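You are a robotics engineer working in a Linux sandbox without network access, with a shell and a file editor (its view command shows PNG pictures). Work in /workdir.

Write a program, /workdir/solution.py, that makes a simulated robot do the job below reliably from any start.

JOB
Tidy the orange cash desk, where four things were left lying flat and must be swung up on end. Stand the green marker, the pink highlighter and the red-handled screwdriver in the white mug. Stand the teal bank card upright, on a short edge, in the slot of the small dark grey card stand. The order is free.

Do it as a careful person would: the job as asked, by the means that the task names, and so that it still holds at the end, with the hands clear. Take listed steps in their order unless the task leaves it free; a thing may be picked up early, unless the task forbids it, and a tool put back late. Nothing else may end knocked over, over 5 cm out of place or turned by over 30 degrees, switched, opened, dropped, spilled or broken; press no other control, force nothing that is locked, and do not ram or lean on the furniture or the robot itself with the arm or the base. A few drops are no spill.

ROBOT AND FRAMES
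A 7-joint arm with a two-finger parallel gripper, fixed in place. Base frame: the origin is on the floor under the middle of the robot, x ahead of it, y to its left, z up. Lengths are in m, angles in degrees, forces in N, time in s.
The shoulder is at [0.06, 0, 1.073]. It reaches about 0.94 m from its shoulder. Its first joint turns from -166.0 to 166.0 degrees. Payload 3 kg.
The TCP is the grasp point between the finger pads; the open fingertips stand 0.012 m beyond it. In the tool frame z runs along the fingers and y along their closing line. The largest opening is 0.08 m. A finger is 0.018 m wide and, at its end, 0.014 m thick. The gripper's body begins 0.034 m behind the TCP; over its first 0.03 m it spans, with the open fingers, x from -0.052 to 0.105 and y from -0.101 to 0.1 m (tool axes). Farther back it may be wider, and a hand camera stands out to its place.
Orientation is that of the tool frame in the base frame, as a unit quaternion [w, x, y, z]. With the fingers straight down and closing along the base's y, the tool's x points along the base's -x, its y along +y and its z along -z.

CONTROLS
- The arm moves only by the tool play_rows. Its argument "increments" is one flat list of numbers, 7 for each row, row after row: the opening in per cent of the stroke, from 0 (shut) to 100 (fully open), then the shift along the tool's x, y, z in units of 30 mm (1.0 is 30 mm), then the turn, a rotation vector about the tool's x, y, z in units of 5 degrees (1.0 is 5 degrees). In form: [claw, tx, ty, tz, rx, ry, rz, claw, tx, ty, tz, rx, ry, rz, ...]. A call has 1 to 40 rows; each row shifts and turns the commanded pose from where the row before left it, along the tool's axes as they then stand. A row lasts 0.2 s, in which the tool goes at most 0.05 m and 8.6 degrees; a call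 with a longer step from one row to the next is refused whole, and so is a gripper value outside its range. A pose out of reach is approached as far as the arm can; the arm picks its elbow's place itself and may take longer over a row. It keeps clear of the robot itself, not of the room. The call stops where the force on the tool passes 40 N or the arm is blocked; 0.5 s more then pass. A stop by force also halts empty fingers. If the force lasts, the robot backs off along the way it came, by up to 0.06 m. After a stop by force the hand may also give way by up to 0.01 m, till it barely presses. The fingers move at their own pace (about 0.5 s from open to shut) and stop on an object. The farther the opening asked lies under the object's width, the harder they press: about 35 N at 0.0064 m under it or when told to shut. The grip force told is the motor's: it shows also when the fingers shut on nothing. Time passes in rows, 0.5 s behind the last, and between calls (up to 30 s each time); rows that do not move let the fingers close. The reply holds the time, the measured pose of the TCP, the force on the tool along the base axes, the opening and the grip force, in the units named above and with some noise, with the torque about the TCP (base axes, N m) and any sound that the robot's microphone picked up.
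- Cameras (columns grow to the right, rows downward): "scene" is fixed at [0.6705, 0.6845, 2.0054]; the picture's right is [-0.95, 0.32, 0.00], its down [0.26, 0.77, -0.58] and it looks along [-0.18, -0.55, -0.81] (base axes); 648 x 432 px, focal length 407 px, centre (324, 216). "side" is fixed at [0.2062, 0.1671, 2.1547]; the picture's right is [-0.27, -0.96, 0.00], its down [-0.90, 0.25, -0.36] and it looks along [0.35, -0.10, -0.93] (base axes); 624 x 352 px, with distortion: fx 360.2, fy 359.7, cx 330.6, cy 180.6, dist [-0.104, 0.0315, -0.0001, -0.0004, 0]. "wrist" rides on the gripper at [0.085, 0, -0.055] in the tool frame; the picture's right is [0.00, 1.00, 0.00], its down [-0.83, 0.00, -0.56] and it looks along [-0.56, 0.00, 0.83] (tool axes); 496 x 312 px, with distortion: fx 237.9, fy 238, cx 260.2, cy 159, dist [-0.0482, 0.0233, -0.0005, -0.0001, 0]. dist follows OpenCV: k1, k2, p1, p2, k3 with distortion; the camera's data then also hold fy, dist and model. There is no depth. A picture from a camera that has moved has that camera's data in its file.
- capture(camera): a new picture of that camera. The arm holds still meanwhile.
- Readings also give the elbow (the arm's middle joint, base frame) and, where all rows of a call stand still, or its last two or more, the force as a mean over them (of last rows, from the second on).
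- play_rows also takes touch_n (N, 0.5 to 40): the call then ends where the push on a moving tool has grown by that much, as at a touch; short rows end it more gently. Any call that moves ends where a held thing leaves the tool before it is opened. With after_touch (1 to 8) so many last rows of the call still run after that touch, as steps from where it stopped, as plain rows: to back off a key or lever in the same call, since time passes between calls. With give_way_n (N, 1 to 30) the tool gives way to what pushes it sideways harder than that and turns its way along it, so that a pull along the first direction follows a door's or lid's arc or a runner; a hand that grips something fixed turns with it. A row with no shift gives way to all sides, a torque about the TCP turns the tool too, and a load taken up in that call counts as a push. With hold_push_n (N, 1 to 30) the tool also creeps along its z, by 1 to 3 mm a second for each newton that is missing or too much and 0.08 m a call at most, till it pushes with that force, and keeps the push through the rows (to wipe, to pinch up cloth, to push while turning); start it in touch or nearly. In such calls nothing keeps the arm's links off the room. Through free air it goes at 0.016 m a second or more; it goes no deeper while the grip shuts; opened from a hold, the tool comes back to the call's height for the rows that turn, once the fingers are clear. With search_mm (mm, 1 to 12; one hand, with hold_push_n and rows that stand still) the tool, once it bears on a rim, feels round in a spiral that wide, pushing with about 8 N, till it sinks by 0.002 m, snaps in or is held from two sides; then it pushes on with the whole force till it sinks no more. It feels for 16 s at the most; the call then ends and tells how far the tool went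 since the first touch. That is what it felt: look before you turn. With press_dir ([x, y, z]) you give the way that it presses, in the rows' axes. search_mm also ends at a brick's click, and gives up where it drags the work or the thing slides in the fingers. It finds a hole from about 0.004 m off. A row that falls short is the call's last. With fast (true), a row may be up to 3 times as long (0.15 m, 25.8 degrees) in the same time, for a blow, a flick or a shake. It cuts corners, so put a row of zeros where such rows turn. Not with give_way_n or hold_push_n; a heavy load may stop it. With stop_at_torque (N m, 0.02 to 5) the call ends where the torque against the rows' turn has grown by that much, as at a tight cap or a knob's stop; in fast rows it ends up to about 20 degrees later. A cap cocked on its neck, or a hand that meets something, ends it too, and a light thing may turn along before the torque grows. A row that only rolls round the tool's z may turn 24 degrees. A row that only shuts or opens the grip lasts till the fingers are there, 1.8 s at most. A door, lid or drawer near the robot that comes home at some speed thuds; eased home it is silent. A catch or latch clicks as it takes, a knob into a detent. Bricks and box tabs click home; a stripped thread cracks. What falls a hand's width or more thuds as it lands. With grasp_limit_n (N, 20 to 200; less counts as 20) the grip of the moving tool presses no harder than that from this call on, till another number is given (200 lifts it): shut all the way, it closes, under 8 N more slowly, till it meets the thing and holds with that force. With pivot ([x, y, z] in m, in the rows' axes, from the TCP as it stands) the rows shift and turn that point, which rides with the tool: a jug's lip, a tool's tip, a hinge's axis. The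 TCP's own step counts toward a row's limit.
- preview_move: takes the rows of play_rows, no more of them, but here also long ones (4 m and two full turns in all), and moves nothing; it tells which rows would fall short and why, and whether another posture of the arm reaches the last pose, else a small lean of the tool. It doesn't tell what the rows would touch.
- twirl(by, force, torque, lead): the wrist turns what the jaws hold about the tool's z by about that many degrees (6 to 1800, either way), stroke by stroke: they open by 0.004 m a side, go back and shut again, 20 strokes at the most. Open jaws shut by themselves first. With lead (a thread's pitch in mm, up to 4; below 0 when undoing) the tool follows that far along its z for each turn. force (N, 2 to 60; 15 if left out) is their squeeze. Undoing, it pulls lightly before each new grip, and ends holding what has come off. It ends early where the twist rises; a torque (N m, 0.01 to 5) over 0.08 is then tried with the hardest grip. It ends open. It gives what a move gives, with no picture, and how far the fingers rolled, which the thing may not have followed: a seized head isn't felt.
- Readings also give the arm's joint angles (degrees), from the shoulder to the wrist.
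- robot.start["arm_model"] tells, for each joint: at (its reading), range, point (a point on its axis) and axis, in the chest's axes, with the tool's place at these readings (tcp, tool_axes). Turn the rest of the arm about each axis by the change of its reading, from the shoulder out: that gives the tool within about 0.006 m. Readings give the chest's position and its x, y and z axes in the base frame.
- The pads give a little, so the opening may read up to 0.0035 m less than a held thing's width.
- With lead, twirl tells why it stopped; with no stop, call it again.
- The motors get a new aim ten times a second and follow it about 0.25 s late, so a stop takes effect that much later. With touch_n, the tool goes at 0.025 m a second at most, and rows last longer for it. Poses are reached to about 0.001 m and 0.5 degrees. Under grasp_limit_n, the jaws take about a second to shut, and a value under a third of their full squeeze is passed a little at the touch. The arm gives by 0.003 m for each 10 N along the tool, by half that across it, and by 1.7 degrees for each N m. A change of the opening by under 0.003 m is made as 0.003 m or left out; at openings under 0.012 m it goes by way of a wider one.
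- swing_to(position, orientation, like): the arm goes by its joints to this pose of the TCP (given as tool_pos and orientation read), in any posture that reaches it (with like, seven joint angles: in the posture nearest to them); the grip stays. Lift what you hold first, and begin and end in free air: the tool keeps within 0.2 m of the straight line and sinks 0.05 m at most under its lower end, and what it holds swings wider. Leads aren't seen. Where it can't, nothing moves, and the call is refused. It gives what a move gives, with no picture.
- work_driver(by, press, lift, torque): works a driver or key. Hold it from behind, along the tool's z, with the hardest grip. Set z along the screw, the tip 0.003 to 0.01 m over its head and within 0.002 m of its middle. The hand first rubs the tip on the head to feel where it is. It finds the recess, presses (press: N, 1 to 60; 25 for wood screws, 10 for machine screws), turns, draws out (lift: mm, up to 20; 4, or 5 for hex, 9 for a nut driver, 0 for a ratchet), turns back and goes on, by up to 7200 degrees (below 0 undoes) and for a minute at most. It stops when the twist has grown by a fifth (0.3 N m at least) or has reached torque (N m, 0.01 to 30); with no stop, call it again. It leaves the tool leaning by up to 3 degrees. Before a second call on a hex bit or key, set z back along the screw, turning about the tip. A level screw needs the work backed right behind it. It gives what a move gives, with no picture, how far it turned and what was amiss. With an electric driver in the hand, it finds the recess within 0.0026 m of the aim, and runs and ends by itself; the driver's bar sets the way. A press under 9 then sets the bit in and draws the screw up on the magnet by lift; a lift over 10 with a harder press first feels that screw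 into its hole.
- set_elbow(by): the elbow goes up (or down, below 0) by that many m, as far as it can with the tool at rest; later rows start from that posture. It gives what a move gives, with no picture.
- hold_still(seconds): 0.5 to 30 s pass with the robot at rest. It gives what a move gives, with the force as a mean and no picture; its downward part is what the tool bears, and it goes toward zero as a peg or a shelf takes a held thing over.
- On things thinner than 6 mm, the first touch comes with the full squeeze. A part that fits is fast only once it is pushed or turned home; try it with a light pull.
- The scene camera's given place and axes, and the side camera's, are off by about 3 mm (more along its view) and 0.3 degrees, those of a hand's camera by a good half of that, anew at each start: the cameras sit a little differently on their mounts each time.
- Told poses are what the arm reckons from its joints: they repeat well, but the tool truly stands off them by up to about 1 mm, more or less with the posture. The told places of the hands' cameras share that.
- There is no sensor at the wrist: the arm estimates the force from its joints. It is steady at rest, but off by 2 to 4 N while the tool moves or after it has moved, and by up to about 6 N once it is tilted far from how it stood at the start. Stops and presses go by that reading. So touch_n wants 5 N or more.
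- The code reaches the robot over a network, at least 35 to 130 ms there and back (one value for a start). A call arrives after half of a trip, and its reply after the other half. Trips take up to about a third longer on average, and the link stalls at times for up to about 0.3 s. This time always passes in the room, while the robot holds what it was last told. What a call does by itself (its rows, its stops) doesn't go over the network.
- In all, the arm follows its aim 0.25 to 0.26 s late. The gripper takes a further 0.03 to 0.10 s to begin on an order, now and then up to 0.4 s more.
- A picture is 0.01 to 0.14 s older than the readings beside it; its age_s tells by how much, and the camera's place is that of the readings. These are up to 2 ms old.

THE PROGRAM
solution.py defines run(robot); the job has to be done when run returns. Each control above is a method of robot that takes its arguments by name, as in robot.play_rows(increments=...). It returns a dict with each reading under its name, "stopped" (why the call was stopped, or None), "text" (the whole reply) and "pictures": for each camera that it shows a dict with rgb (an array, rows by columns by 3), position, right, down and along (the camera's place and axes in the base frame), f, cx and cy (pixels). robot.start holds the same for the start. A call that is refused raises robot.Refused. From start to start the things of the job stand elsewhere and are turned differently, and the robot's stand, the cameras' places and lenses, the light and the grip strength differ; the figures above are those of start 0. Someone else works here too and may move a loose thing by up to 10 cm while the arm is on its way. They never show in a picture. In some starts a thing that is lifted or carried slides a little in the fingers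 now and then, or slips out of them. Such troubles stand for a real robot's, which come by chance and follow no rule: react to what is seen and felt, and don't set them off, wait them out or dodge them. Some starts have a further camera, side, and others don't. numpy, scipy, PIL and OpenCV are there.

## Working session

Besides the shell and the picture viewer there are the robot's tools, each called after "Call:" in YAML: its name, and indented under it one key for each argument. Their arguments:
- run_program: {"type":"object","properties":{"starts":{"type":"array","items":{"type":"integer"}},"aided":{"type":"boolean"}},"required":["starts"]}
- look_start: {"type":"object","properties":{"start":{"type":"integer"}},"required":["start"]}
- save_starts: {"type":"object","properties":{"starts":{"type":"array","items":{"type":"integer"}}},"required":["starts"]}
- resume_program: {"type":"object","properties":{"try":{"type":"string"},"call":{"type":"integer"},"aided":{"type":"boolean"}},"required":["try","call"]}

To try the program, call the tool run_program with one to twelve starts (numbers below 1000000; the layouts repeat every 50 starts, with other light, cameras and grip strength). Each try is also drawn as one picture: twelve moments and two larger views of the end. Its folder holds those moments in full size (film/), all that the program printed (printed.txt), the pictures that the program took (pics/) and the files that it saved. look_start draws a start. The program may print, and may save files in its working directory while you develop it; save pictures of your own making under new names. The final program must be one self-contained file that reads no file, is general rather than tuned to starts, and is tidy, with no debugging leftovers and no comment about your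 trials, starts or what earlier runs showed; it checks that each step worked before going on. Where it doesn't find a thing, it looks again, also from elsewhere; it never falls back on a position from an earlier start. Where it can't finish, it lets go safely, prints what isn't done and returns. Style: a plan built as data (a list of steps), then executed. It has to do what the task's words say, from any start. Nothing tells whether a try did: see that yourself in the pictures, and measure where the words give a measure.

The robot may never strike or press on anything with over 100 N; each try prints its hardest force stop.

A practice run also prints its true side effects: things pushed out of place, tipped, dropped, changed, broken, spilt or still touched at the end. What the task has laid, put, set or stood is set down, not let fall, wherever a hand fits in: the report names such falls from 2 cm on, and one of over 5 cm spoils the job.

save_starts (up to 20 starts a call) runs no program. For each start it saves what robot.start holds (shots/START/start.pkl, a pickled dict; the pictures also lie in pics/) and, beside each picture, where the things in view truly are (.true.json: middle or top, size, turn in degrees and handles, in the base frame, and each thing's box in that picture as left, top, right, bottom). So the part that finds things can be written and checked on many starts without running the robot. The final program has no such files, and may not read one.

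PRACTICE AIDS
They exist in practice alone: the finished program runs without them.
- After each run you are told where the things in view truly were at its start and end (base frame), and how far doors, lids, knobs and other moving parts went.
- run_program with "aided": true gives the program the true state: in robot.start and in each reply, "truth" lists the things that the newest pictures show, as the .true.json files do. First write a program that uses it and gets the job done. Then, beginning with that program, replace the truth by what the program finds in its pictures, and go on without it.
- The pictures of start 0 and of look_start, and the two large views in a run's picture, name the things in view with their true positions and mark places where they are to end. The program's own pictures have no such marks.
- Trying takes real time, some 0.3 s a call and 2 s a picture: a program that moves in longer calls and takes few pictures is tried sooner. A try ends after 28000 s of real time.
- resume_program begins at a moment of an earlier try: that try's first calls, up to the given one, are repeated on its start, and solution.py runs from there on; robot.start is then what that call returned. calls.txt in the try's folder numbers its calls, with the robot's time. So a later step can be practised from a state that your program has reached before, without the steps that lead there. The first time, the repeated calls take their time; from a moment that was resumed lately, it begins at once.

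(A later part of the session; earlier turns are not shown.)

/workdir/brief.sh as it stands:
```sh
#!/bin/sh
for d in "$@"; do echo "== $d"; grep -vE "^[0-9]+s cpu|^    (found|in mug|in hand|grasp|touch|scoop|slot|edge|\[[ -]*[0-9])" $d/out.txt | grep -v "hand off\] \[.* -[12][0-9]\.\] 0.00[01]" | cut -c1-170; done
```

```bash
cd /workdir && grep -n -A14 "slide_over_edge teal" runs/040_start70/out.txt | head -40; grep -n -E "^ *[0-9]+.* 3[5-8][0-9]\.[0-9]" runs/040_start70/calls.txt | head -50; cat src/e_vision.py
```

```text
67:301s cpu55 p91 slide_over_edge teal
68-    found teal bank card [0.06  0.118 0.   ] err [ 2 -1  0]
69-    scoop [0.014 0.083] [ 0. 30.] 1.0
70-    found teal bank card [0.014 0.084 0.   ] err [0 0 0]
71-331s cpu60 p97 scoop_up teal
72-    scoop [0.015 0.084] [ 0. 30.] 1.0
73-347s cpu61 p101 square_up teal
74-    touch [-0.1 -0.3 15.3]
75-    [in hand off] [ -1.   0. -17.] 0.0011 pic 103
76-    edge 0.36 err [0 0 1]
77-    edge hold [-1.2  0.  22. ] 0.0011
78-378s cpu62 p104 stand_in_slot teal
79-    [stop] play_rows stopped in row 7: the held thing left the tool; the commanded pose is now the measured one [0.5954, -0.1137, 1.3802] [0.3, 0.9, -0.2] 382.0
80-    [sound] heard: thud 382.0
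81-teal bank card, stand_in_slot: the move was cut short (stopped in row 7: the held thing left the tool; the commanded pose is now the measured one)
--
85:387s cpu62 p108 slide_over_edge teal
86-teal bank card, slide_over_edge: cannot see the teal bank card
87-413s cpu65 p120 locate teal
88-    found card stand [ 0.118 -0.373  0.   ] err [ 0 -1  0]
89:419s cpu65 p124 slide_over_edge teal
90-teal bank card, slide_over_edge: cannot see the teal bank card
91-433s cpu67 p132 locate teal
92-    found card stand [ 0.118 -0.373  0.   ] err [ 0 -1  0]
93:441s cpu68 p136 slide_over_edge teal
94-teal bank card, slide_over_edge: cannot see the teal bank card
95-466s cpu70 p148 locate teal
96-    found card stand [ 0.118 -0.373  0.   ] err [ 0 -1  0]
97:472s cpu71 p152 slide_over_edge teal
98-teal bank card, slide_over_edge: cannot see the teal bank card
99-496s cpu73 p162 locate teal
100-    found card stand [ 0.117 -0.372  0.   ] err [-1 -1  0]
101:506s cpu73 p166 slide_over_edge teal
102-teal bank card, slide_over_edge: cannot see the teal bank card
103-526s cpu76 p177 locate teal
104-    found card stand [ 0.119 -0.372  0.   ] err [ 1 -1  0]
105:532s cpu76 p181 slide_over_edge teal
106-teal bank card, slide_over_edge: cannot see the teal bank card
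107-548s cpu78 p190 check_all cool
108-    found white mug [0.433 0.055 0.   ] err [ 3 -1  0]
244:244 351.6 s play_rows
245:245 352.6 s swing_to
246:246 354.0 s play_rows
247:247 355.4 s play_rows
248:248 356.7 s play_rows
249:249 358.1 s play_rows
250:250 359.5 s play_rows
251:251 360.9 s play_rows
252:252 361.9 s play_rows
253:253 361.9 s capture
254:254 362.1 s capture
255:255 368.8 s play_rows
256:256 371.5 s play_rows
257:257 372.5 s play_rows
258:258 374.2 s play_rows
259:259 375.2 s play_rows
260:260 376.4 s play_rows
261:261 376.5 s capture
262:262 377.9 s play_rows
263:263 380.2 s play_rows
264:264 382.0 s play_rows
265:265 382.1 s capture
266:266 382.2 s capture
267:267 384.1 s swing_to
268:268 384.1 s capture
269:269 385.7 s swing_to
270:270 387.1 s swing_to
271:271 387.2 s capture
272:272 388.2 s play_rows
273:273 388.3 s capture
274:274 388.4 s capture
# ---------------------------------------------------------------- finding things in pictures

def ramp(value, zero, one):
    return np.clip((value - zero) / (one - zero), 0, 1)


def colour_maps(rgb):
    """How much each pixel looks like each colour. "cool" is whatever lacks the desk's warmth."""
    rgb = cv2.GaussianBlur(rgb.astype(np.float32), (0, 0), 0.5)
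    logs = np.log(rgb + 12)
    red, blue = logs[..., 0] - logs[..., 1], logs[..., 2] - logs[..., 1]
    cool = ramp(blue, -0.65, -0.1)
    plain = ramp(np.hypot(red, blue), 0.5, 0.3)
    rosy = ramp(red, 0.03, 0.1) * ramp(red, 0.65, 0.5)
    return {"orange": ramp(blue, -0.2, -0.5) * ramp(red, 0.05, 0.15),
            "green": ramp(red, -0.05, -0.25) * ramp(blue - 0.15 * red, -0.02, -0.12),
            "teal": ramp(red, -0.12, -0.4) * ramp(blue, 0.24, 0.14),
            "pink": rosy * ramp(red + blue, 0.05, 0.25) * ramp(rgb[..., 0], 70, 100),
            "red": ramp(red + 0.7 * blue, 0.2, 0.45) * ramp(red, 0.45, 0.6),
            "cool": cool,
            "dark": cool * ramp(rgb.max(-1), 170, 120) * ramp(blue - np.abs(red + 0.1), -0.4, -0.2),
            "pale": plain * ramp(rgb.mean(-1), 90, 140),
            "white": 1.5 * logs[..., 2],
            "shade": -4 * logs.mean(-1),
            "black": -logs.mean(-1),
            "unlit": -logs[..., 0]}


class View:
    """A picture with its camera's geometry, and with the parts that the robot hides left out."""

    def __init__(self, picture, robot_parts):
        axes = np.transpose([picture[key] for key in ("right", "down", "along")])
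        self.camera = Pose(np.array(picture["position"]), axes)
        self.focal = np.array([picture["f"], picture.get("fy", picture["f"])])
        self.centre = np.array([picture["cx"], picture["cy"]]) - 0.5
        self.lens = picture.get("dist", np.zeros(5))
        self.maps = colour_maps(np.asarray(picture["rgb"]))
        free = np.pad(np.ones(np.subtract(self.maps["cool"].shape, 4), np.float32), 2)
        for points in robot_parts:
            ahead = points[self.camera.local(points)[:, 2] > 0.02]
            if len(ahead) == len(points):
                cv2.fillConvexPoly(free, cv2.convexHull(self.pixels(ahead).astype(np.int32)), 0)
        self.maps["free"] = free

    def pixels(self, points):
        local = self.camera.local(points)
        x, y = np.moveaxis(local[..., :2] / np.maximum(local[..., 2:], 1e-3), -1, 0)
        r2 = np.minimum(x * x + y * y, 2.0)
        k1, k2, p1, p2, k3 = self.lens
        gain = 1 + r2 * (k1 + r2 * (k2 + r2 * k3)) + 2 * np.clip(p1 * y + p2 * x, -0.1, 0.1)
        return np.stack([x * gain + p2 * r2, y * gain + p1 * r2], -1) * self.focal + self.centre

    def sample(self, colour, pixels):
        table = np.clip(pixels, -9, 9999).astype(np.float32).reshape(-1, *pixels.shape[-2:])
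        return cv2.remap(self.maps[colour], table, None, cv2.INTER_LINEAR).reshape(pixels.shape[:-1])

    def match(self, thing, poses, hidden=None):
        """For each pose, how well the picture shows the thing there, and which share of the thing is in sight."""
        score = seen = 0.0
        for marks in thing.marks(poses, self.camera.p):
            pixels = self.pixels(marks.points)
            if marks.outward is None:
                free, value = self.sample("free", pixels), 2 * self.sample(marks.colour, pixels) - 1
            else:
                step = self.pixels(marks.points + marks.outward) - pixels
                pair = pixels + np.multiply.outer([-1, 1], step + 0.7 * unit(step))
                free = self.sample("free", pair).min(0)
                value = np.clip(np.subtract(*self.sample(marks.colour, pair)), -1, 1)
            free = (free > 0.99) & (True if hidden is None else ~hidden(marks.points, self.camera.p))
            score, seen = score + marks.weight * (free * value).mean(-1), seen + marks.weight * free.mean(-1)
        return score, seen


class Sighting(NamedTuple):
    pose: Pose
    score: float


def on_desk(pose, changes):
    """The pose slid along the desk and turned about the upright."""
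    return Pose(pose.p + changes * (1, 1, 0), turn(UP, changes[:, 2]) @ pose.R)


def shifted(pose, changes):
    """The pose moved along as many of its own axes as there are changes."""
    return Pose(pose.p + changes @ pose.R.T[:changes.shape[1]], np.tile(pose.R, (len(changes), 1, 1)))


def fit(thing, views, pose, spread, vary=on_desk, hidden=None):
    """The pose near the given one that matches the views best, with its score in the view that shows it best."""
    mean, spread = np.zeros(len(spread)), np.array(spread)
    for _ in range(11):
        changes = mean + spread * RANDOM.normal(size=(70, len(mean)))
        changes[0] = mean
        poses = vary(pose, changes)
        best = changes[np.argsort(-sum(view.match(thing, poses, hidden)[0] for view in views))[:8]]
        mean, spread = best[:4].mean(0), 0.7 * best.std(0) + 0.3 * spread
    poses = vary(pose, mean[None])
    matches = [view.match(thing, poses, hidden) for view in views]
    return Sighting(poses.pick(0), max(score[0] / max(seen[0], 0.25 if hidden else 0.6) for score, seen in matches))


def best_of(thing, views, poses, spread, **how):
    """Fits the thing from the few poses of a batch that match best, and gives the best fit."""
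    def total(batch):
        return sum(view.match(thing, batch, how.get("hidden"))[0] for view in views)

    scores = np.concatenate([total(poses.pick(slice(i, i + 500))) for i in range(0, len(poses.p), 500)])
    fits = []
    for _ in range(4):
        start = poses.pick(scores.argmax())
        fits.append(fit(thing, views, start, spread, **how))
        scores[(norm(poses.p - start.p) < 3 * spread[0]) & (np.abs(poses.R - start.R).max((1, 2)) < 0.6)] = -np.inf
    return max(fits, key=lambda sighting: total(sighting.pose.pick(None))[0])


def evidence(thing, views, pose):
    """How far the views speak for the thing in this pose or, below zero, against it. What they hide counts nothing."""
    matches = [view.match(thing, pose.pick(None)) for view in views]
    return sum(score[0] - thing.sure / 2 * seen[0] for score, seen in matches)


def search_desk(views, shoulder):
    count = 3000
    yaws = RANDOM.uniform(-np.pi / 2, np.pi / 2, count)
    ahead, aside = RANDOM.uniform((0.1, -0.6), (0.7, 0.6), (count, 2)).T[..., None]
    poses = DESK.resting(shoulder + ahead * heading(yaws) + aside * heading(yaws + np.pi / 2), yaws)
    return fit(DESK, views, best_of(DESK, views, poses, (0.05, 0.05, 0.1)).pose, (0.01, 0.01, 0.02))


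def search(thing, views, scene):
    """Looks for a resting thing wherever on the desk its colour shows."""
    plain = thing.colour in ("cool", "dark")
    spots = scene[DESK].place(DESK.spots(0.012) if plain else DESK.spots(0.005) * 1.15 - 0.045 * X)
    if plain:
        spots = spots[gap(scene.solids(but=[thing, DESK, CARD, *STICKS]), spots[:, None]) > 0.01]
    spots += (thing.height + thing.rest_axes[2] @ thing.anchor) * UP
    pixels = [view.pixels(spots) for view in views]
    free = np.array([view.sample("free", at) for view, at in zip(views, pixels)])
    shown = np.array([view.sample(thing.colour, at) for view, at in zip(views, pixels)])
    share = (free * shown).sum(0) / (free.sum(0) + 0.2)
    spots = np.repeat(spots[np.argsort(-share)[:np.clip((share > 0.25).sum(), 1, 5000 // thing.turns)]], thing.turns, 0)
    poses = thing.resting(spots, (np.arange(len(spots)) + RANDOM.random(len(spots))) * 2 * np.pi / thing.turns)
    found = best_of(thing, views, poses.moved(-flat(poses.R @ thing.anchor)), (0.007, 0.007, 2 / thing.turns))
    return Sighting(search_handle(views, found.pose), found.score) if thing is MUG else found


def search_handle(views, mug):
    poses = on_desk(mug, grid([0], [0], np.radians(np.arange(0, 360, 3))))
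    return poses.pick(np.argmax(sum(view.match(HANDLE, poses)[0] for view in views)))


def search_slot(view, stand):
    changes = RANDOM.normal(size=(1500, 3)) * (0.003, 0.003, 0.03)
    return best_of(SLOT, [view], on_desk(stand, changes), (0.001, 0.001, 0.015))


def search_in_mug(stick, views, mug, expected):
    """The pose of a stick that stands in the mug, or nothing. It is placed by where it meets floor and rim."""
    def within(offsets):
        return offsets * np.minimum(1, (MUG_BORE - stick.radius) / np.maximum(norm(offsets), 1e-9))[:, None]

    def leaning(head, crossings):
        foot, rim = (np.pad(within(part), ((0, 0), (0, 1))) for part in (crossings[:, :2], crossings[:, 2:]))
        axis = unit(rim - foot + MUG_DEPTH * UP)
        return Pose(flat(mug.p) + foot + MUG_FLOOR * UP + stick.length / 2 * axis, axes_from(head * axis, X))

    def vary(pose, changes):
        axis = pose.R[:, 2]
        crossings = [(pose.p + axis * (level - pose.p[2]) / axis[2] - mug.p)[:2] for level in (MUG_FLOOR, MUG_RIM)]
        return leaning(np.sign(axis[2]), np.ravel(crossings) + changes)

    def hidden(points, eye):
        at_rim = points + (eye - points) * (MUG_RIM - points[..., 2:]) / (eye[2] - points[..., 2:])
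        return (points[..., 2] < MUG_RIM) & (norm(flat(at_rim - mug.p)) > MUG_BORE)

    count, spread = 3000, (0.003, 0.003, 0.003, 0.003)
    poses = leaning(RANDOM.choice((-1, 1), (count, 1)), RANDOM.normal(size=(count, 4)) * (0.015, 0.015, 0.04, 0.04))
    found = best_of(stick, views, poses, spread, vary=vary, hidden=hidden)
    if expected is not None:
        near = fit(stick, views, expected, spread, vary, hidden)
        found = near if near.score > 0.85 * found.score else found
    step = 0.001
    spots = found.pose.place(np.outer(np.hstack([np.arange(a, b, step) for a, b in stick.coloured[:, :2]]), UP))
    tinted = step * sum(view.sample(stick.colour, view.pixels(spots)) @ ~hidden(spots, view.camera.p) for view in views)
    return found.pose if found.score > stick.sure_in_mug and tinted > np.diff(stick.coloured[:, :2]).min() / 3 else None


def search_in_hand(stick, views, tool, hold):
    """How the held stick sits in the fingers, between which it may have swivelled and slid."""
    def slipped(pose, changes):
        return tool.then(Pose(changes * (1, 0, 1), turn(Y, changes[:, 1]))).then(tool.inverse().then(pose))

    expected = tool.then(hold)
    changes = grid((-0.006, 0, 0.006), np.radians(np.arange(-50, 51, 2)), (0, 0.003, 0.006))
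    found = best_of(stick, views, slipped(expected, changes), (0.001, 0.02, 0.001), vary=slipped)
    clearly = evidence(stick, views, found.pose) > evidence(stick, views, expected) + 0.2
    return tool.inverse().then(found.pose) if found.score > stick.sure and clearly else hold


def robot_parts(model, q, tool, opening):
    """Sets of points whose hulls cover the robot: the fingers first, then the hand, the links and the mast."""
    hand = tool.place(hand_points(opening))
    _, points, axes = model.forward(q)
    centres, radii = model.link_balls(points, axes)
    ball = unit(grid((-1, 0.01, 1), (-1, 0, 1), (-1, 0, 1)))
    links = [centre + radius * ball for centre, radius in zip(centres[0], radii)]
    posts = [np.vstack([end + post.radius * ball for end in post.pose.place([post.half, np.negative(post.half)])])
             for post in MAST + [rod(model.shoulder - 0.35 * UP, model.shoulder, 0.1)]]
    return [hand[:40:2], hand[1:40:2], hand[40:-12], hand[-12:], *links, *posts]


class Eyes:
    """Takes the pictures, moving the hand camera where needed, and keeps the scene up to date."""

    def __init__(self, robot, arm, scene):
        self.robot, self.arm, self.scene = robot, arm, scene
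        self.fixed_cameras = [name for name in robot.start["pictures"] if name != "wrist"]
        self.mount_errors = {name: np.zeros(3) for name in robot.start["pictures"]}

    def view(self, camera="wrist", of_load=False):
        arm = self.arm
        parts = robot_parts(arm.model, arm.q, arm.tool, arm.width)[:2 if camera == "wrist" else None]
        if arm.load in STICKS and not of_load:
            corners = grid((-1, 1), (-1, 1), (-1, 1)) * (arm.load.radius, arm.load.radius, arm.load.length / 2)
            parts.append(arm.tool.then(arm.hold).place(corners))
        view = View(self.robot.capture(camera=camera)["pictures"][camera], parts)
        mount = arm.tool.R if camera == "wrist" else np.eye(3)
        view.camera = view.camera.moved(-mount @ self.mount_errors[camera])
        return view

    def fixed_views(self):
        return [self.view(camera) for camera in self.fixed_cameras]

    def calibrate(self):
        """Learns from the open fingers how the hand camera sits on its mount."""
        self.arm.grip(STROKE)
        view = View(self.robot.capture(camera="wrist")["pictures"]["wrist"], [])
        guesses = shifted(self.arm.tool, 0.002 * RANDOM.normal(size=(2000, 3)))
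        pads = best_of(PADS, [view], guesses, (0.0005, 0.0005, 0.0005), vary=shifted)
        if pads.score > PADS.sure:
            self.mount_errors["wrist"] = self.arm.tool.local(pads.pose.p)

    def look_at(self, target, distance=0.25, along=-UP):
        """A view of the target from the hand camera, as nearly along the given direction as the arm allows."""
        arm, count = self.arm, 300
        sight = unit(unit(along) + RANDOM.normal(size=(count, 3)) * (0.8, 0.8, 0) * RANDOM.random((count, 1)))
        away = distance * RANDOM.uniform(1, 1.5, (count, 1))
        past_load = turn(X, 0.3 * (arm.load in STICKS))
        axes = axes_from(sight, heading(RANDOM.uniform(-np.pi, np.pi, count))) @ past_load @ turn(Y, CAMERA_TILT - 0.17)
        tools = Pose(target - away * sight - axes @ CAMERA_AT, axes)
        cost = 2 * norm(sight - unit(along)) ** 2 + 4 * away[:, 0]
        arm.swing(arm.choose([tools], np.where(arm.hand_room(tools) > 0.045, cost, np.inf), 2, "take a look")[1])
        return self.view()

    def sweep(self, views=()):
        """Views that cover the whole desk. The hand stays high, as it is not known what stands there."""
        views, close = [*views, *self.fixed_views()], []
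        known = self.scene.get(DESK)
        desk = known or search_desk(views, self.arm.model.shoulder).pose
        try:
            for spot in grid((0, -0.31, 0.31), (0.15, 0.42), [0])[:, [1, 0, 2]]:
                patch = desk.place(spot + grid((-0.13, 0, 0.13), (-0.14, 0, 0.14), (0, 0.08)))
                if np.mean(sum(view.sample("free", view.pixels(patch)) for view in close) > 0) < 0.95:
                    self.scene[DESK] = desk.moved(0.15 * UP)
                    close.append(self.look_at(desk.place(spot)[0], 0.42))
                    desk = known or search_desk(views + close, self.arm.model.shoulder).pose
        finally:
            self.scene[DESK] = desk
        return views + close

    def survey(self):
        """Finds all things on the desk, and learns from them how far the fixed cameras are off."""
        self.scene.clear()
        views = self.sweep([self.view()])
        for thing in (TERMINAL, MUG, STAND, SIGN, CARD, *STICKS):
            sighting = search(thing, views, self.scene)
            if sighting.score > thing.sure:
                self.scene[thing] = sighting.pose
        for camera, view in zip(self.fixed_cameras, views[1:]):
            fits = {thing: fit(thing, [view], self.scene[thing], (0.006, 0.006, 0.01))
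                    for thing in self.scene.resting()}
            errors = [seen.pose.p - self.scene[thing].p for thing, seen in fits.items() if seen.score > thing.sure]
            if errors:
                self.mount_errors[camera] += np.median(errors, 0)

    def moved_things(self):
        """The resting things that the fixed cameras show in another place, which is then noted."""
        views, moved = self.fixed_views(), []
        for thing in self.scene.resting():
            known = self.scene[thing]
            here = fit(thing, views, known, (0.003, 0.003, 0.02))
            if here.score > thing.sure and norm(here.pose.p - known.p) < 0.018:
                continue
            there = search(thing, views, self.scene)
            gain = evidence(thing, views, there.pose) - evidence(thing, views, known)
            if there.score > thing.sure + 0.05 and gain > 0.15 and 0.018 < norm(there.pose.p - known.p) < 0.15:
                self.scene[thing] = there.pose
                moved.append(thing)
        return moved

    def find(self, thing):
        """Measures a resting thing from near by and gives that view. If it is gone, the search widens."""
        for gather in (None, self.fixed_views, self.sweep):
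            if gather:
                guess = search(thing, gather(), self.scene)
                if guess.score > 0.7 * thing.sure:
                    self.scene[thing] = guess.pose
            for _ in range(2 if thing in self.scene else 0):
                expected = self.scene[thing]
                view = self.look_at(expected.place(thing.anchor * (thing is MUG))[0])
                sighting = search(thing, [view], self.scene)
                if sighting.score < thing.sure:
                    break
                self.scene[thing] = sighting.pose
                if norm(sighting.pose.p - expected.p) < 0.04:
                    return view
        self.scene.pop(thing, None)
        raise Setback(f"cannot see the {thing.name}")

    def confirm(self, thing):
        """A last look from just above a lying thing."""
        expected = self.scene[thing]
        sighting = fit(thing, [self.view()], expected, (0.003, 0.003, 0.03))
        across, _, along = np.abs(expected.local(sighting.pose.p))
        turned = expected.angle_to(sighting.pose)
        if sighting.score < 0.8 * thing.sure or across > 0.004 or along > 0.012 or turned > 0.1:
            raise Setback(f"the {thing.name} is no longer where it was")

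    def look_into_mug(self):
        """Measures the mug from two sides, and notes which sticks stand in it, and how."""
        scene, views = self.scene, [self.find(MUG)]
        sticks = [stick for stick in STICKS if stick not in scene.resting() and stick is not self.arm.load]
        mouth, first = scene[MUG].p + MUG_HEIGHT * UP, unit(scene[MUG].p - views[0].camera.p)
        outward = unit(flat(mouth - self.arm.model.shoulder))
        aside = np.copysign(1, first @ np.cross(UP, outward)) * np.cross(UP, outward)
        views.append(self.look_at(mouth, along=first - 0.6 * aside))
        scene[MUG] = search_handle(views, fit(MUG, views, scene[MUG], (0.002, 0.002), shifted).pose)
        further = [0.7 * outward + side - UP for side in (aside, -aside)]
        for stick in sticks:
            expected = scene[stick] if stick in scene.standing else None
            pose = search_in_mug(stick, views, scene[MUG], expected)
            while expected and further and not pose:
                views.append(self.look_at(mouth, along=further.pop(0)))
                pose = search_in_mug(stick, views, scene[MUG], expected)
            if pose:
                scene[stick] = pose
                scene.standing.add(stick)
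            elif stick in scene.standing:
                scene.standing.remove(stick)
                del scene[stick]

    def measure_edge(self, view, edge):
        """Corrects the desk's place by this stretch of its edge, if the view shows it."""
        sighting = fit(DESK_EDGE, [view], edge, (0.004,), shifted)
        if sighting.score > DESK_EDGE.sure:
            self.scene[DESK] = self.scene[DESK].moved(sighting.pose.p - edge.p)

    def stick_has_slid(self):
        """Measures the held stick anew, and tells whether its ends are well off where they were thought to be."""
        arm, before = self.arm, self.arm.hold
        # The hand camera sees a stick that points away from it end on, which tells little.
        cameras = self.fixed_cameras + ["wrist"] * int(before.p[0] > 0)
        arm.hold = search_in_hand(arm.load, [self.view(camera, of_load=True) for camera in cameras], arm.tool, before)
        centres = arm.load.balls()[0]
        return norm(arm.hold.place(centres) - before.place(centres)).max() > 0.006

    def measure_hold(self):
        """How the squared card sits in the fingers, or nothing if it does not show there."""
        tool = self.arm.tool
        holds = grid(np.arange(-0.02, 0.021, 0.002), np.arange(-0.003, 0.0031, 0.0005), [CARD_HOLD - CARD_LENGTH / 2])
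        edge = best_of(CARD_EDGE, [self.view()], shifted(tool, holds), (0.001, 0.0003), vary=shifted)
        return tool.inverse().then(edge.pose) if edge.score > CARD_EDGE.sure else None

    def look_at_slot(self):
        """Looks at the stand from its side and notes whether the card stands in it."""
        stand = self.scene[STAND]
        upright = Pose(stand.p + (STAND_BASE + CARD_LENGTH / 2) * UP, stand.R)
        across = stand.R[:, 1] * np.sign(stand.R[:, 1] @ (stand.p - self.arm.model.shoulder))
        view = self.look_at(upright.p, along=across - UP)
        sighting = fit(CARD, [view], upright, (0.002, 0.002, 0.02),
                       hidden=lambda points, _: points[..., 2] < SLOT_TOP + 0.004)
        if sighting.score > CARD.sure and norm(sighting.pose.p - upright.p) < 0.012:
            self.scene[CARD] = upright
            self.scene.standing.add(CARD)
        else:
            self.scene.pop(CARD, None)
            self.scene.standing.discard(CARD)
```

View /workdir/runs/040_start69/film.png

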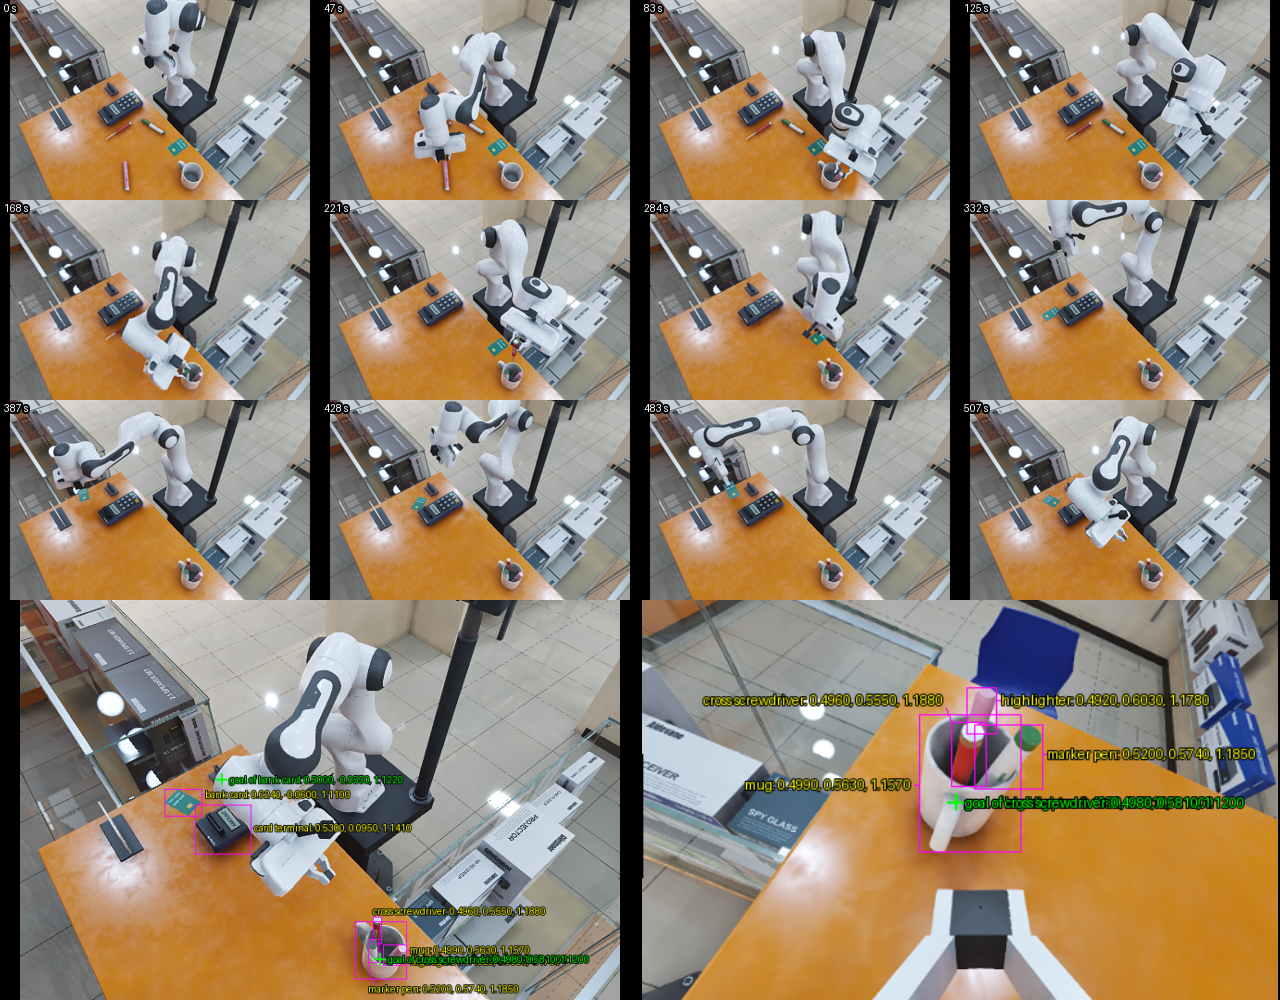

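```bash
cd /workdir && cat src/b_kinematics.py && cat src/f_sticks.py && ./brief.sh runs/040_start{52,58,59,73,21,30,68,71} | grep -v "in hand off"
```

```text
# ---------------------------------------------------------------- the robot's shape and reach

STROKE = 0.08
FINGERTIP = 0.012
FINGER_HALF_WIDTH = 0.009
CAMERA_AT = np.array([0.085, 0.0, -0.055])
CAMERA_TILT = np.radians(34.1)
MAST = [rod((-0.155, 0.168, 0.7), (-0.135, 0.172, 1.55), 0.03), rod((-0.11, 0.12, 1.58), (-0.11, 0.23, 1.58), 0.07)]


def hand_points(opening):
    """Points on the outline of the fingers, the gripper's body and its camera, in the tool frame."""
    side = opening / 2
    outer = ((0.012, 0.0), (0.012, 0.007), (0.012, 0.014), (0.003, 0.0), (-0.007, 0.0), (0.0, 0.015),
             (-0.011, 0.019), (-0.022, 0.024), (-0.022, 0.008), (-0.032, 0.027))
    fingers = [(x, sign * (side + y), z) for z, y in outer for x in (-0.009, 0.009) for sign in (-1, 1)]
    return np.vstack([
        fingers,
        grid((-0.013, 0.013), np.linspace(-0.09, 0.09, 13), [-0.035]),
        grid((-0.021, 0.021), np.linspace(-0.1, 0.1, 13), [-0.041]),
        grid((-0.027, 0, 0.027), (-0.102, 0.102), [-0.056]),
        grid((-0.032, 0.032), np.linspace(-0.102, 0.102, 9), (-0.075, -0.125)),
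        grid([-0.052], (-0.016, 0, 0.016), (-0.044, -0.078)),
        grid([-0.037], (-0.016, 0, 0.016), [-0.044]),
        CAMERA_AT + grid((-0.015, 0.015), (-0.018, 0, 0.018), (-0.02, 0.013)) @ turn(Y, -CAMERA_TILT).T,
    ])


class Kinematics:
    """Forward and inverse kinematics for batches of postures, in radians."""

    def __init__(self, start):
        model, chest = start["arm_model"], np.array(start["chest position"])
        self.zero = np.radians(model["at"])
        self.low, self.high = np.radians(model["range"]).T + np.radians([[3], [-3]])
        self.points = np.vstack([model["point"], model["tcp"]]) + chest
        self.axes = unit(model["axis"])
        self.tool = Rotation.from_matrix(np.array(model["tool_axes"]).T).as_matrix()
        self.shoulder = self.points[0]
        # The elbow stays bent the usual way, and the hand camera stays off the forearm.
        self.low[3] = np.radians(30)
        self.high[5] = np.radians(140)

    def forward(self, q):
        """The tool's pose, and a point and an axis for each joint."""
        q = np.atleast_2d(q)
        p, R = np.tile(self.shoulder, (len(q), 1)), np.tile(np.eye(3), (len(q), 1, 1))
        points, axes = [], []
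        for i, axis in enumerate(self.axes):
            points.append(p)
            axes.append(R @ axis)
            R = R @ turn(axis, q[:, i] - self.zero[i])
            p = p + R @ (self.points[i + 1] - self.points[i])
        return Pose(p, R @ self.tool), np.stack(points, 1), np.stack(axes, 1)

    def inverse(self, goal, q, rounds=30):
        """Postures near q that give the goal poses, and which of them do."""
        q = np.array(np.atleast_2d(q))
        places, turns = np.broadcast_to(goal.p, (len(q), 3)), np.broadcast_to(goal.R, (len(q), 3, 3))
        reached, busy = np.zeros(len(q), bool), np.arange(len(q))
        for _ in range(rounds):
            if not len(busy):
                break
            tool, points, axes = self.forward(q[busy])
            spin = Rotation.from_matrix(turns[busy] @ tool.R.transpose(0, 2, 1)).as_rotvec()
            error = np.hstack([places[busy] - tool.p, 0.3 * spin])
            slopes = np.concatenate([np.cross(axes, tool.p[:, None] - points), 0.3 * axes], 2)
            normal = slopes.transpose(0, 2, 1) @ slopes + 1e-4 * np.eye(6)
            step = (slopes @ np.linalg.solve(normal, error[..., None]))[..., 0]
            step *= 0.5 / np.maximum(np.abs(step).max(1, keepdims=True), 0.5)
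            q[busy] = np.clip(q[busy] + step, self.low, self.high)
            reached[busy] = norm(error) < 4e-4
            busy = busy[~reached[busy]]
        return q, reached

    def seeds(self, places):
        """Rough elbow-up postures, one for each place, with the wrist turned at random."""
        usual = np.radians([0, 10, 0, 90, 0, 50, -45])
        spread = np.radians([35, 20, 35, 25, 100, 40, 150])
        q = usual + spread * RANDOM.uniform(-1, 1, (len(places), 7))
        q[:, 0] += bearing(places - self.shoulder)
        return np.clip(q, self.low, self.high)

    def strain(self, q):
        """A cost that grows near the joints' limits and with the elbow swung far aside."""
        slack = np.minimum(q - self.low, self.high - q)
        return (np.maximum(0, 1 - slack / 0.35) ** 2).sum(-1) + 0.2 * q[..., 2] ** 2 + 0.05 * q[..., 4] ** 2

    @staticmethod
    def link_balls(points, axes):
        """Balls that cover the links, from the upper arm to the flange; the last seven are the wrist."""
        layout = ((2, 2, -0.17, 0.07), (2, 2, -0.08, 0.07), (3, 3, -0.055, 0.065), (3, 3, 0.055, 0.065),
                  (4, 4, -0.31, 0.07), (4, 4, -0.23, 0.07), (4, 4, -0.15, 0.07), (4, 4, -0.08, 0.06),
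                  (5, 5, 0.0, 0.055), (5, 5, -0.075, 0.055), (5, 5, 0.075, 0.055),
                  (6, 6, -0.135, 0.05), (6, 6, -0.1, 0.05), (6, 6, -0.06, 0.048), (6, 6, -0.02, 0.048))
        centres = np.stack([points[:, at] + shift * axes[:, axis] for at, axis, shift, _ in layout], 1)
        return centres, np.array([ball[3] for ball in layout])

    def link_gap(self, q, solids):
        """How far the links keep from the solids, and the wrist and hand from the robot's own stand."""
        tool, points, axes = self.forward(q)
        centres, radii = self.link_balls(points, axes)
        own = MAST + [rod(self.shoulder - 0.35 * UP, self.shoulder, 0.125)]
        return np.minimum.reduce([gap(solids + MAST, centres, radii), gap(own, centres[:, -7:], radii[-7:]),
                                  gap(own, tool.place(hand_points(STROKE)[::3]))])


# ---------------------------------------------------------------- planning for the pens and the screwdriver

def stick_opening(stick):
    return 2 * stick.radius + 0.012


def lying_grasps(stick, pose, head, tilt, inset, roll):
    """Tool poses on a lying stick, `inset` from its head, tilted back over it and rolled about it."""
    down = -head[:, None] * unit(flat(pose.R[:, 2]))
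    up = unit(UP + np.tan(roll)[:, None] * np.cross(down, UP))
    side, lean = np.where(tilt < 0, -1, 1)[:, None], np.abs(tilt)[:, None]
    centred = Pose(pose.p - (stick.length / 2 - inset[:, None]) * down,
                   axes_from(np.sin(lean) * down - np.cos(lean) * up, side * down))
    lowest = centred.place(hand_points(stick_opening(stick))[:40])[..., 2].min(1, keepdims=True)
    return centred.moved((pose.p[2] - stick.radius + 0.0012 - lowest) * up)


def grasp_options(arm, scene, stick, grasps, tries):
    """The ways to come down on the grasps from above, with their costs."""
    points = grasps.place(hand_points(stick_opening(stick)))
    room = np.minimum(gap(scene.solids(but=[stick]), points[:, 40:]) - 0.003,
                      gap(scene.solids(but=[stick, DESK, CARD]), points[:, :40]))
    found = arm.options([grasps.moved(0.06 * UP), grasps], room > 0.001, tries)
    cost = found.cost + 0.3 * travel(found.first, arm.q) + 150 * np.maximum(0, 0.009 - room[found.index])
    return found._replace(cost=cost)


def mug_seats(arm, scene, stick, holds):
    """Chains of tool poses, one for each hold, that stand a stick in the mug leaning on the rim, and their costs."""
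    count, centre, grips = len(holds.p), flat(scene[MUG].p), holds.inverse()
    fellows = [solid for other in STICKS if other in scene.standing for solid in other.solids(scene[other])]
    radial = bearing(centre - arm.model.shoulder)
    outward = heading(RANDOM.uniform(-np.pi, np.pi, count))
    slant = 0.026 * RANDOM.random((count, 1)) ** 2
    offset = (0.019 if stick is SCREWDRIVER else 0.015) - slant
    axis = unit((MUG_BORE - stick.radius - 0.0005 - offset) * outward + MUG_DEPTH * UP)
    pointing = heading(radial + 1.7 * RANDOM.uniform(-1, 1, count) * RANDOM.random(count))
    axes = axes_from(np.sign(grips.p[:, 2:]) * axis, pointing) @ axes_from(UP, grips.R[..., 2]).transpose(0, 2, 1)
    seats = Pose(centre + offset * outward + MUG_FLOOR * UP + stick.length / 2 * axis, axes).then(grips)
    entry = seats.moved((MUG_DEPTH + 0.018) * UP + (slant - 0.005) * outward)
    above = entry.moved((0.06 if fellows else 0.02) * UP - 1.2 * slant * heading(radial))
    clear = seats.ahead(-0.04).moved(0.03 * UP)

    points, solids = hand_points(stick_opening(stick)), scene.solids(but=[stick])
    room = np.minimum.reduce([gap(solids, seats.place(points[40:])), gap(fellows, seats.place(points[:40])),
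                              gap(solids, seats.place(points[:40])) + 0.015, gap(solids, clear.place(points))])
    centres, radius = stick.balls()
    track = np.linspace(entry.then(holds).place(centres), seats.then(holds).place(centres), 3)
    spacing = gap(fellows, track, radius).min(0)
    # The first ones lean away from the robot, which leaves the near side for the hand with the next.
    tidy = np.abs(outward @ heading(radial) - 0.5) * (len(fellows) < len(STICKS) - 1)
    cost = 60 * np.maximum(0, 0.025 - room) + 150 * np.maximum(0, 0.004 - spacing) + tidy + 25 * slant[:, 0]
    return [above, entry, seats, clear], np.where((room > 0.006) & (spacing > -0.008), cost, np.inf)


def plan_end_pick(arm, scene, stick):
    """A grasp near one end from which the stick can be stood in the mug, and the posture above it; or nothing."""
    deepest = stick.length - MUG_DEPTH - 0.021
    kinds = grid(stick.heads, np.radians([-30, -20, -10, -1, 1, 10, 20, 30, 38, 45]),
                 np.unique(np.minimum([0.014, 0.02, 0.026], deepest)), [0])
    grasps = lying_grasps(stick, scene[stick], *kinds.T)
    picks = grasp_options(arm, scene, stick, grasps, 12)
    if not len(picks.index):
        return None
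    kind = RANDOM.choice(np.unique(picks.index), 3000)
    chain, seat_cost = mug_seats(arm, scene, stick, grasps.inverse().then(scene[stick]).pick(kind))
    seat_cost -= 20 * np.minimum(kinds[kind, 2], 0.02)
    places = arm.options(chain, np.isfinite(seat_cost))
    total = picks.cost[:, None] + places.cost + seat_cost[places.index] + travel(picks.first[:, None], places.first)
    total[picks.index[:, None] != kind[places.index]] = np.inf
    if not np.isfinite(total).any():
        return None
    best = total.min(1).argmin()
    return grasps.pick(picks.index[best]), picks.first[best]


def plan_any_pick(arm, scene, stick, pose):
    """A grasp anywhere on the body of a stick that lies in this pose, and the posture above it; or nothing."""
    kinds = grid((-1, 1), np.radians([-30, -15, -1, 1, 15, 30, 45]), np.arange(0.012, stick.length, 0.012),
                 np.radians([-6, 0, 6]))
    along = kinds[:, 0] * (stick.length / 2 - kinds[:, 2])
    kinds = kinds[(along > stick.body[0] + 0.01) & (along < stick.body[1] - 0.01)]
    grasps = lying_grasps(stick, pose, *kinds.T)
    picks = grasp_options(arm, scene, stick, grasps, 4)
    if not len(picks.index):
        return None
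    best = np.argmin(picks.cost + 5 * norm(grasps.p[picks.index] - pose.p) + 6 * np.abs(kinds[picks.index, 3]))
    return grasps.pick(picks.index[best]), picks.first[best]


def pushing_chain(scene, stick, way, stroke):
    """Chains of tool poses in which the shut fingers push a lying stick lengthways or sideways, and their costs."""
    pose, across, count = scene[stick], np.cross(UP, way), 600
    wide = RANDOM.uniform((-0.6, -0.8, -0.8), (0.2, 0.8, 0.8), (count, 3)) * RANDOM.random((count, 1)) ** 0.5
    forward, aside, skew = wide.T[..., None]
    yaw = bearing(way) + skew[:, 0] + np.pi / 2 * RANDOM.integers(4, size=count)
    axes = axes_from(forward * way + aside * across - UP, heading(yaw))
    points = Pose(np.zeros((count, 3)), axes).place(hand_points(0)[:40])
    lowest = points[..., 2].min(1, keepdims=True)
    front = np.where(points[..., 2] < lowest + 0.016, points @ way, -1)
    lead = front.max(1, keepdims=True)
    prong = np.average(points @ across, 1, np.exp((front - lead) / 0.002))[:, None]
    off_centre = RANDOM.uniform(-1, 1, (count, 1))
    if abs(way @ pose.R[:, 2]) > 0.5:
        touch = pose.p - stick.length / 2 * way + 0.005 * off_centre * across
    else:
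        touch = pose.ahead(stick.body.mean()).p - stick.radius * way + 0.015 * off_centre * across
    start = Pose(touch - (lead + 0.004) * way - prong * across + (0.003 - stick.radius - lowest) * UP, axes)
    stop = start.moved((stroke + 0.004) * way)
    track = np.linspace(start.place(hand_points(0)), stop.place(hand_points(0)), 2 + int(stroke / 0.02))
    room = np.minimum(gap(scene.solids(but=[stick]), track[:, :, 40:]) - 0.004,
                      gap(scene.solids(but=[stick, DESK, CARD]), track[:, :, :40])).min(0)
    cost = 2 * norm(wide) ** 2 + 0.5 * off_centre[:, 0] ** 2 + 150 * np.maximum(0, 0.01 - room)
    return [start.moved(0.06 * UP), start, stop], np.where(room > 0.002, cost, np.inf)


def plan_push(arm, scene, stick):
    """The shortest push that brings a stick to where it can be grasped: the tool's first and last pose, the posture."""
    pose, others = scene[stick], scene.solids(but=[stick, DESK, CARD])
    for stroke, quarter in grid((0.03, 0.05, 0.08, 0.11, 0.15, 0.2), range(4)):
        way = heading(bearing(pose.R[:, 2]) + quarter * np.pi / 2)
        track = pose.place(stick.balls()[0]) + np.linspace(0, stroke + 0.005, 8)[:, None, None] * way
        space = gap(others, track, stick.radius)
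        if space.min() < min(space[0], 0.004) - 0.003 or scene.inland(pose.p + stroke * way) < 0.045:
            continue
        chain, cost = pushing_chain(scene, stick, way, stroke)
        found = arm.options(chain, np.isfinite(cost), 2)
        if len(found.index) and plan_any_pick(arm, scene, stick, pose.moved((stroke - 0.007) * way)):
            best = np.argmin(found.cost + cost[found.index] + travel(found.first, arm.q))
            return chain[1].pick(found.index[best]), chain[2].pick(found.index[best]), found.first[best]
    raise Setback(f"found no way to get at the {stick.name}")


def plan_laying(arm, scene):
    """A tool pose that lays the held stick where it is easy to take, and the posture above it."""
    stick, count, aside = arm.load, 1200, DESK_WIDTH / 2 - 0.1
    spots = scene[DESK].place(RANDOM.uniform((0.08, -aside, 0), (0.45, aside, 0), (count, 3)))
    lying = stick.resting(spots, RANDOM.uniform(-np.pi, np.pi, count))
    upward = arm.hold.R.T @ np.cross(arm.hold.R[:, 2], Y) * -np.sign(arm.hold.R[0, 2])
    lying = Pose(lying.p, axes_from(lying.R[..., 2], UP) @ axes_from(UP, upward).T)
    tools, others = lying.then(arm.hold.inverse()), scene.solids(but=[DESK])
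    space = gap(others, lying.place(stick.balls()[0]))
    outward = flat(spots - arm.model.shoulder)
    cost = (20 * np.maximum(0, 0.12 - space) + 4 * np.abs(norm(outward) - 0.56)
            + stick.heads[0] * (lying.R[..., 2] * unit(outward)).sum(1))
    usable = (space > 0.03) & (gap(others, tools.place(hand_points(stick_opening(stick)))) > 0.015)
    chain = [tools.moved(0.06 * UP), tools]
    best, posture = arm.choose(chain, np.where(usable, cost, np.inf), 2, f"lay the {stick.name} down")
    return tools.pick(best), posture


== runs/040_start52
   [HOLD CHANGED] pink before err [-3 -5 -2] after err [ 0  0 -1] 7.0
    [stop] play_rows stopped in row 6: the held thing left the tool; the commanded pose is now the measured one [0.2006, 0.658, 1.3003] [0.6, 0.5, 1.5] 191.3
    [sound] heard: thud, thud, thud 191.3
red-handled screwdriver, stand_in_mug: the move was cut short (stopped in row 6: the held thing left the tool; the commanded pose is now the measured one)
   NOT in mug red [1.106, 1.128]
   [HOLD CHANGED] red before err [-1  1  1] after err [-1 -1  0] 6.0
   NOT in mug green [1.114, 1.246]
All four things stand where they should.
END 420.8 [('green', [1.114, 1.246], 109), ('cool', [1.11, 1.205], 0), ('pink', [1.115, 1.236], 112), ('red', [1.113, 1.243], 32), ('teal', [1.122, 1.208], 2), ('dark', [
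== runs/040_start58
    [truly moved] pink highlighter [0.446, 0.268, 1.118] [0.412, 0.2, 1.118] pick_up pink 14
pink highlighter, pick_up: the pink highlighter was moved
    [refused] swing_to [7.0, -28.9, -16.6, 118.7, -7.9, 88.9, -97.4] [11.3, -70.4, -4.0, 146.3, -31.6, 73.6, -55.5]
    [refused] swing_to [9.2, -49.8, -10.2, 132.7, -19.8, 81.1, -76.4] [11.3, -70.4, -4.0, 146.3, -31.6, 73.6, -55.5]
All four things stand where they should.
END 369.7 [('green', [1.116, 1.253], 94), ('cool', [1.11, 1.205], 0), ('pink', [1.116, 1.24], 86), ('red', [1.115, 1.26], 11), ('teal', [1.122, 1.208], 3), ('dark', [1.11
== runs/040_start59
   [HOLD CHANGED] red before err [  0 -18   0] after err [ 0  1 -5] 14.0
All four things stand where they should.
END 362.9 [('green', [1.116, 1.253], 95), ('cool', [1.11, 1.205], 0), ('pink', [1.116, 1.24], 85), ('red', [1.115, 1.259], 11), ('teal', [1.122, 1.208], 3), ('dark', [1.1
== runs/040_start73
   [HOLD CHANGED] pink before err [-4 -2  2] after err [ 1  0 -2] 5.0
    [stop] play_rows stopped in row 6: the held thing left the tool; the commanded pose is now the measured one [0.6953, 0.2806, 1.2463] [3.3, 2.7, 0.9] 125.0
    [sound] heard: thud 125.0
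green marker, stand_in_mug: the move was cut short (stopped in row 6: the held thing left the tool; the commanded pose is now the measured one)
   NOT in mug green [1.104, 1.132]
    [stop] play_rows stopped in row 6: the held thing left the tool; the commanded pose is now the measured one [0.676, 0.2521, 1.2638] [2.2, 0.5, 0.6] 219.4
    [sound] heard: thud, thud, thud 219.4
red-handled screwdriver, stand_in_mug: the move was cut short (stopped in row 6: the held thing left the tool; the commanded pose is now the measured one)
   NOT in mug red [1.108, 1.127]
teal bank card, slide_over_edge: the teal bank card is no longer where it was
    [stop] play_rows stopped in row 4: the held thing left the tool; the commanded pose is now the measured one [0.5676, 0.2591, 1.2595] [3.1, 1.3, -1.3] 401.1
teal bank card, square_up: the move was cut short (stopped in row 4: the held thing left the tool; the commanded pose is now the measured one)
    [stop] play_rows stopped in row 4: the held thing left the tool; the commanded pose is now the measured one [0.7591, -0.0238, 1.2447] [0.3, 0.1, -0.7] 588.3
teal bank card, square_up: the move was cut short (stopped in row 4: the held thing left the tool; the commanded pose is now the measured one)
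    [stop] play_rows stopped in row 6: the held thing left the tool; the commanded pose is now the measured one [0.6693, -0.1562, 1.2463] [1.1, 1.3, 0.9] 660.8
teal bank card, square_up: the move was cut short (stopped in row 6: the held thing left the tool; the commanded pose is now the measured one)
    [stop] play_rows stopped in row 3: the held thing left the tool; the commanded pose is now the measured one [0.66, -0.1697, 1.2467] [4.7, -0.5, 1.4] 726.4
teal bank card, square_up: the move was cut short (stopped in row 3: the held thing left the tool; the commanded pose is now the measured one)
All four things stand where they should.
END 838.3 [('green', [1.116, 1.254], 96), ('cool', [1.11, 1.205], 0), ('pink', [1.116, 1.24], 86), ('red', [1.112, 1.24], 34), ('teal', [1.122, 1.208], 1), ('dark', [1.11
== runs/040_start21
   [HOLD CHANGED] red before err [ 1 -1  1] after err [-8  3 -6] 9.0
All four things stand where they should.
END 355.7 [('green', [1.115, 1.251], 79), ('cool', [1.11, 1.205], 0), ('pink', [1.116, 1.239], 88), ('red', [1.111, 1.241], 34), ('teal', [1.122, 1.208], 0), ('dark', [1.
== runs/040_start30
   [HOLD CHANGED] green before err [-12  -9  -1] after err [ 1 -1 -2] 13.0
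teal bank card, stand_in_slot: the card did not go down the slot
All four things stand where they should.
END 390.2 [('green', [1.116, 1.253], 98), ('cool', [1.11, 1.205], 0), ('pink', [1.116, 1.24], 95), ('red', [1.116, 1.26], 7), ('teal', [1.122, 1.208], 2), ('dark', [1.11,
== runs/040_start68
    [stop] play_rows stopped in row 31: the held thing left the tool; the commanded pose is now the measured on [0.5775, -0.0955, 1.2148] [0.2, -0.1, -0.5] 303.1
teal bank card, square_up: the move was cut short (stopped in row 31: the held thing left the tool; the commanded pose is now the measured one)
    [refused] swing_to [-0.8, -31.1, -25.4, 118.9, 12.4, 88.5, 92.8] [5.7, -65.8, -28.9, 138.4, 1.4, 73.7, 44.2]
    [refused] swing_to [2.4, -48.4, -27.2, 128.6, 7.1, 81.2, 68.4] [5.7, -65.8, -28.9, 138.4, 1.4, 73.7, 44.2]
    [stop] play_rows stopped in row 2: the held thing left the tool; the commanded pose is now the measured one [0.569, -0.1131, 1.2292] [-0.7, -0.9, 1.0] 428.5
teal bank card, square_up: the move was cut short (stopped in row 2: the held thing left the tool; the commanded pose is now the measured one)
teal bank card, stand_in_slot: the card did not go down the slot
All four things stand where they should.
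END 593.9 [('green', [1.117, 1.252], 90), ('cool', [1.11, 1.205], 0), ('pink', [1.116, 1.24], 94), ('red', [1.116, 1.26], 8), ('teal', [1.122, 1.208], 2), ('dark', [1.11,
== runs/040_start71
All four things stand where they should.
END 375.2 [('green', [1.116, 1.253], 92), ('cool', [1.11, 1.205], 0), ('pink', [1.117, 1.24], 81), ('red', [1.116, 1.26], 6), ('teal', [1.122, 1.208], 0), ('dark', [1.11,
```

```bash
cd /workdir && for s in 30 68; do echo == $s; grep -B22 -A14 "did not go down" runs/040_start$s/out.txt | cut -c1-150; done; grep -c "did not go down" runs/03[3-9]*/out.txt | grep -v ":0"
```

```text
== 30
233s cpu42 p65 check_mug red
    found white mug [0.382 0.082 0.   ] err [ 1 -1  0]
    in mug pink err [ 2 -1 -1] lean 9.0 [1.116, 1.24]
    in mug green err [ 4 -1 -2] lean 14.0 [1.116, 1.253]
    in mug red err [ 1 -1 -1] lean 7.0 [1.116, 1.26]
241s cpu44 p67 locate teal
    found card stand [ 0.12  -0.368  0.   ] err [ 0 -1  0]
246s cpu44 p70 slide_over_edge teal
    found teal bank card [0.06  0.122 0.   ] err [ 1 -1  0]
    scoop [0.014 0.083] [ 0. 30.] -1.0
    found teal bank card [0.014 0.085 0.   ] err [-1  0  0]
283s cpu50 p76 scoop_up teal
    scoop [0.015 0.085] [-1. 30.] -1.0
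302s cpu51 p80 square_up teal
    touch [ 0.2  0.2 14.6]
    [in hand off] [ -1.  -0. -18.] 0.001 pic 82
    edge 0.73 err [1 0 0]
    edge hold [-0.8  0.2 22. ] 0.001
328s cpu52 p83 stand_in_slot teal
    slot 0.97 err [0 1 0]
    touch [ 0.1 -0.2 17.8]
    touch [ 0.2 -0.1 17.9]
teal bank card, stand_in_slot: the card did not go down the slot
346s cpu52 p84 square_up teal
    [in hand off] [-1. -0. 15.] 0.001 pic 84
    touch [-0.  -0.1 14.8]
    edge 0.73 err [ 0  0 -1]
    edge hold [-1.6  0.  22. ] 0.001
358s cpu52 p87 stand_in_slot teal
    slot 0.97 err [0 1 0]
    touch [ 0.1 -0.3  2.6]
378s cpu52 p88 check_slot teal
380s cpu53 p89 check_all cool
    found white mug [0.379 0.082 0.   ] err [1 0 0]
    in mug pink err [ 1  0 -1] lean 8.0 [1.116, 1.24]
    in mug green err [ 9  0 -2] lean 15.0 [1.116, 1.253]
    in mug red err [ 8 -6 -6] lean 24.0 [1.116, 1.26]
== 68
    scoop [ 0.261 -0.458] [89. 42.] 1.0
426s cpu66 p109 square_up teal
    [stop] play_rows stopped in row 2: the held thing left the tool; the commanded pose is now the measured one [0.569, -0.1131, 1.2292] [-0.7, -0.9, 
teal bank card, square_up: the move was cut short (stopped in row 2: the held thing left the tool; the commanded pose is now the measured one)
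428s cpu66 p109 locate teal
    found card stand [ 0.123 -0.373  0.   ] err [0 0 0]
433s cpu67 p113 slide_over_edge teal
    found teal bank card [ 0.245 -0.351  0.   ] err [0 1 0]
    scoop [ 0.26  -0.458] [90. 42.] 1.0
    found teal bank card [ 0.26  -0.457  0.   ] err [0 0 0]
    found teal bank card [ 0.261 -0.457  0.   ] err [1 0 0]
481s cpu74 p125 scoop_up teal
    scoop [ 0.261 -0.457] [90. 42.] 1.0
503s cpu75 p129 square_up teal
    touch [ 0.4  0.1 16. ]
    [in hand off] [ -0.  -0. -19.] 0.0011 pic 131
    edge 0.37 err [ 0  0 -1]
    edge hold [-0.3  0.  22. ] 0.0011
526s cpu75 p132 stand_in_slot teal
    slot 0.83 err [0 1 0]
    touch [-0.4  0.7 18.6]
    touch [-0.5  0.7 18.6]
teal bank card, stand_in_slot: the card did not go down the slot
544s cpu76 p133 square_up teal
    [in hand off] [-0. -1. 16.] 0.0004 pic 133
    touch [ 0.1  0.1 15.7]
    [in hand off] [-0. -0.  7.] 0.0011 pic 135
    edge 0.33 err [1 3 7]
    edge hold [ 2.3  0.2 22. ] 0.0011
556s cpu76 p136 stand_in_slot teal
    [in hand off] [-3. -0.  7.] 0.0011 pic 136
    slot 0.82 err [0 2 0]
    touch [-0.   7.3  7.3]
    touch [ 0.3 -0.3 10. ]
    touch [ 0.3 -0.3  9.9]
578s cpu76 p137 check_slot teal
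583s cpu76 p138 check_all cool
```

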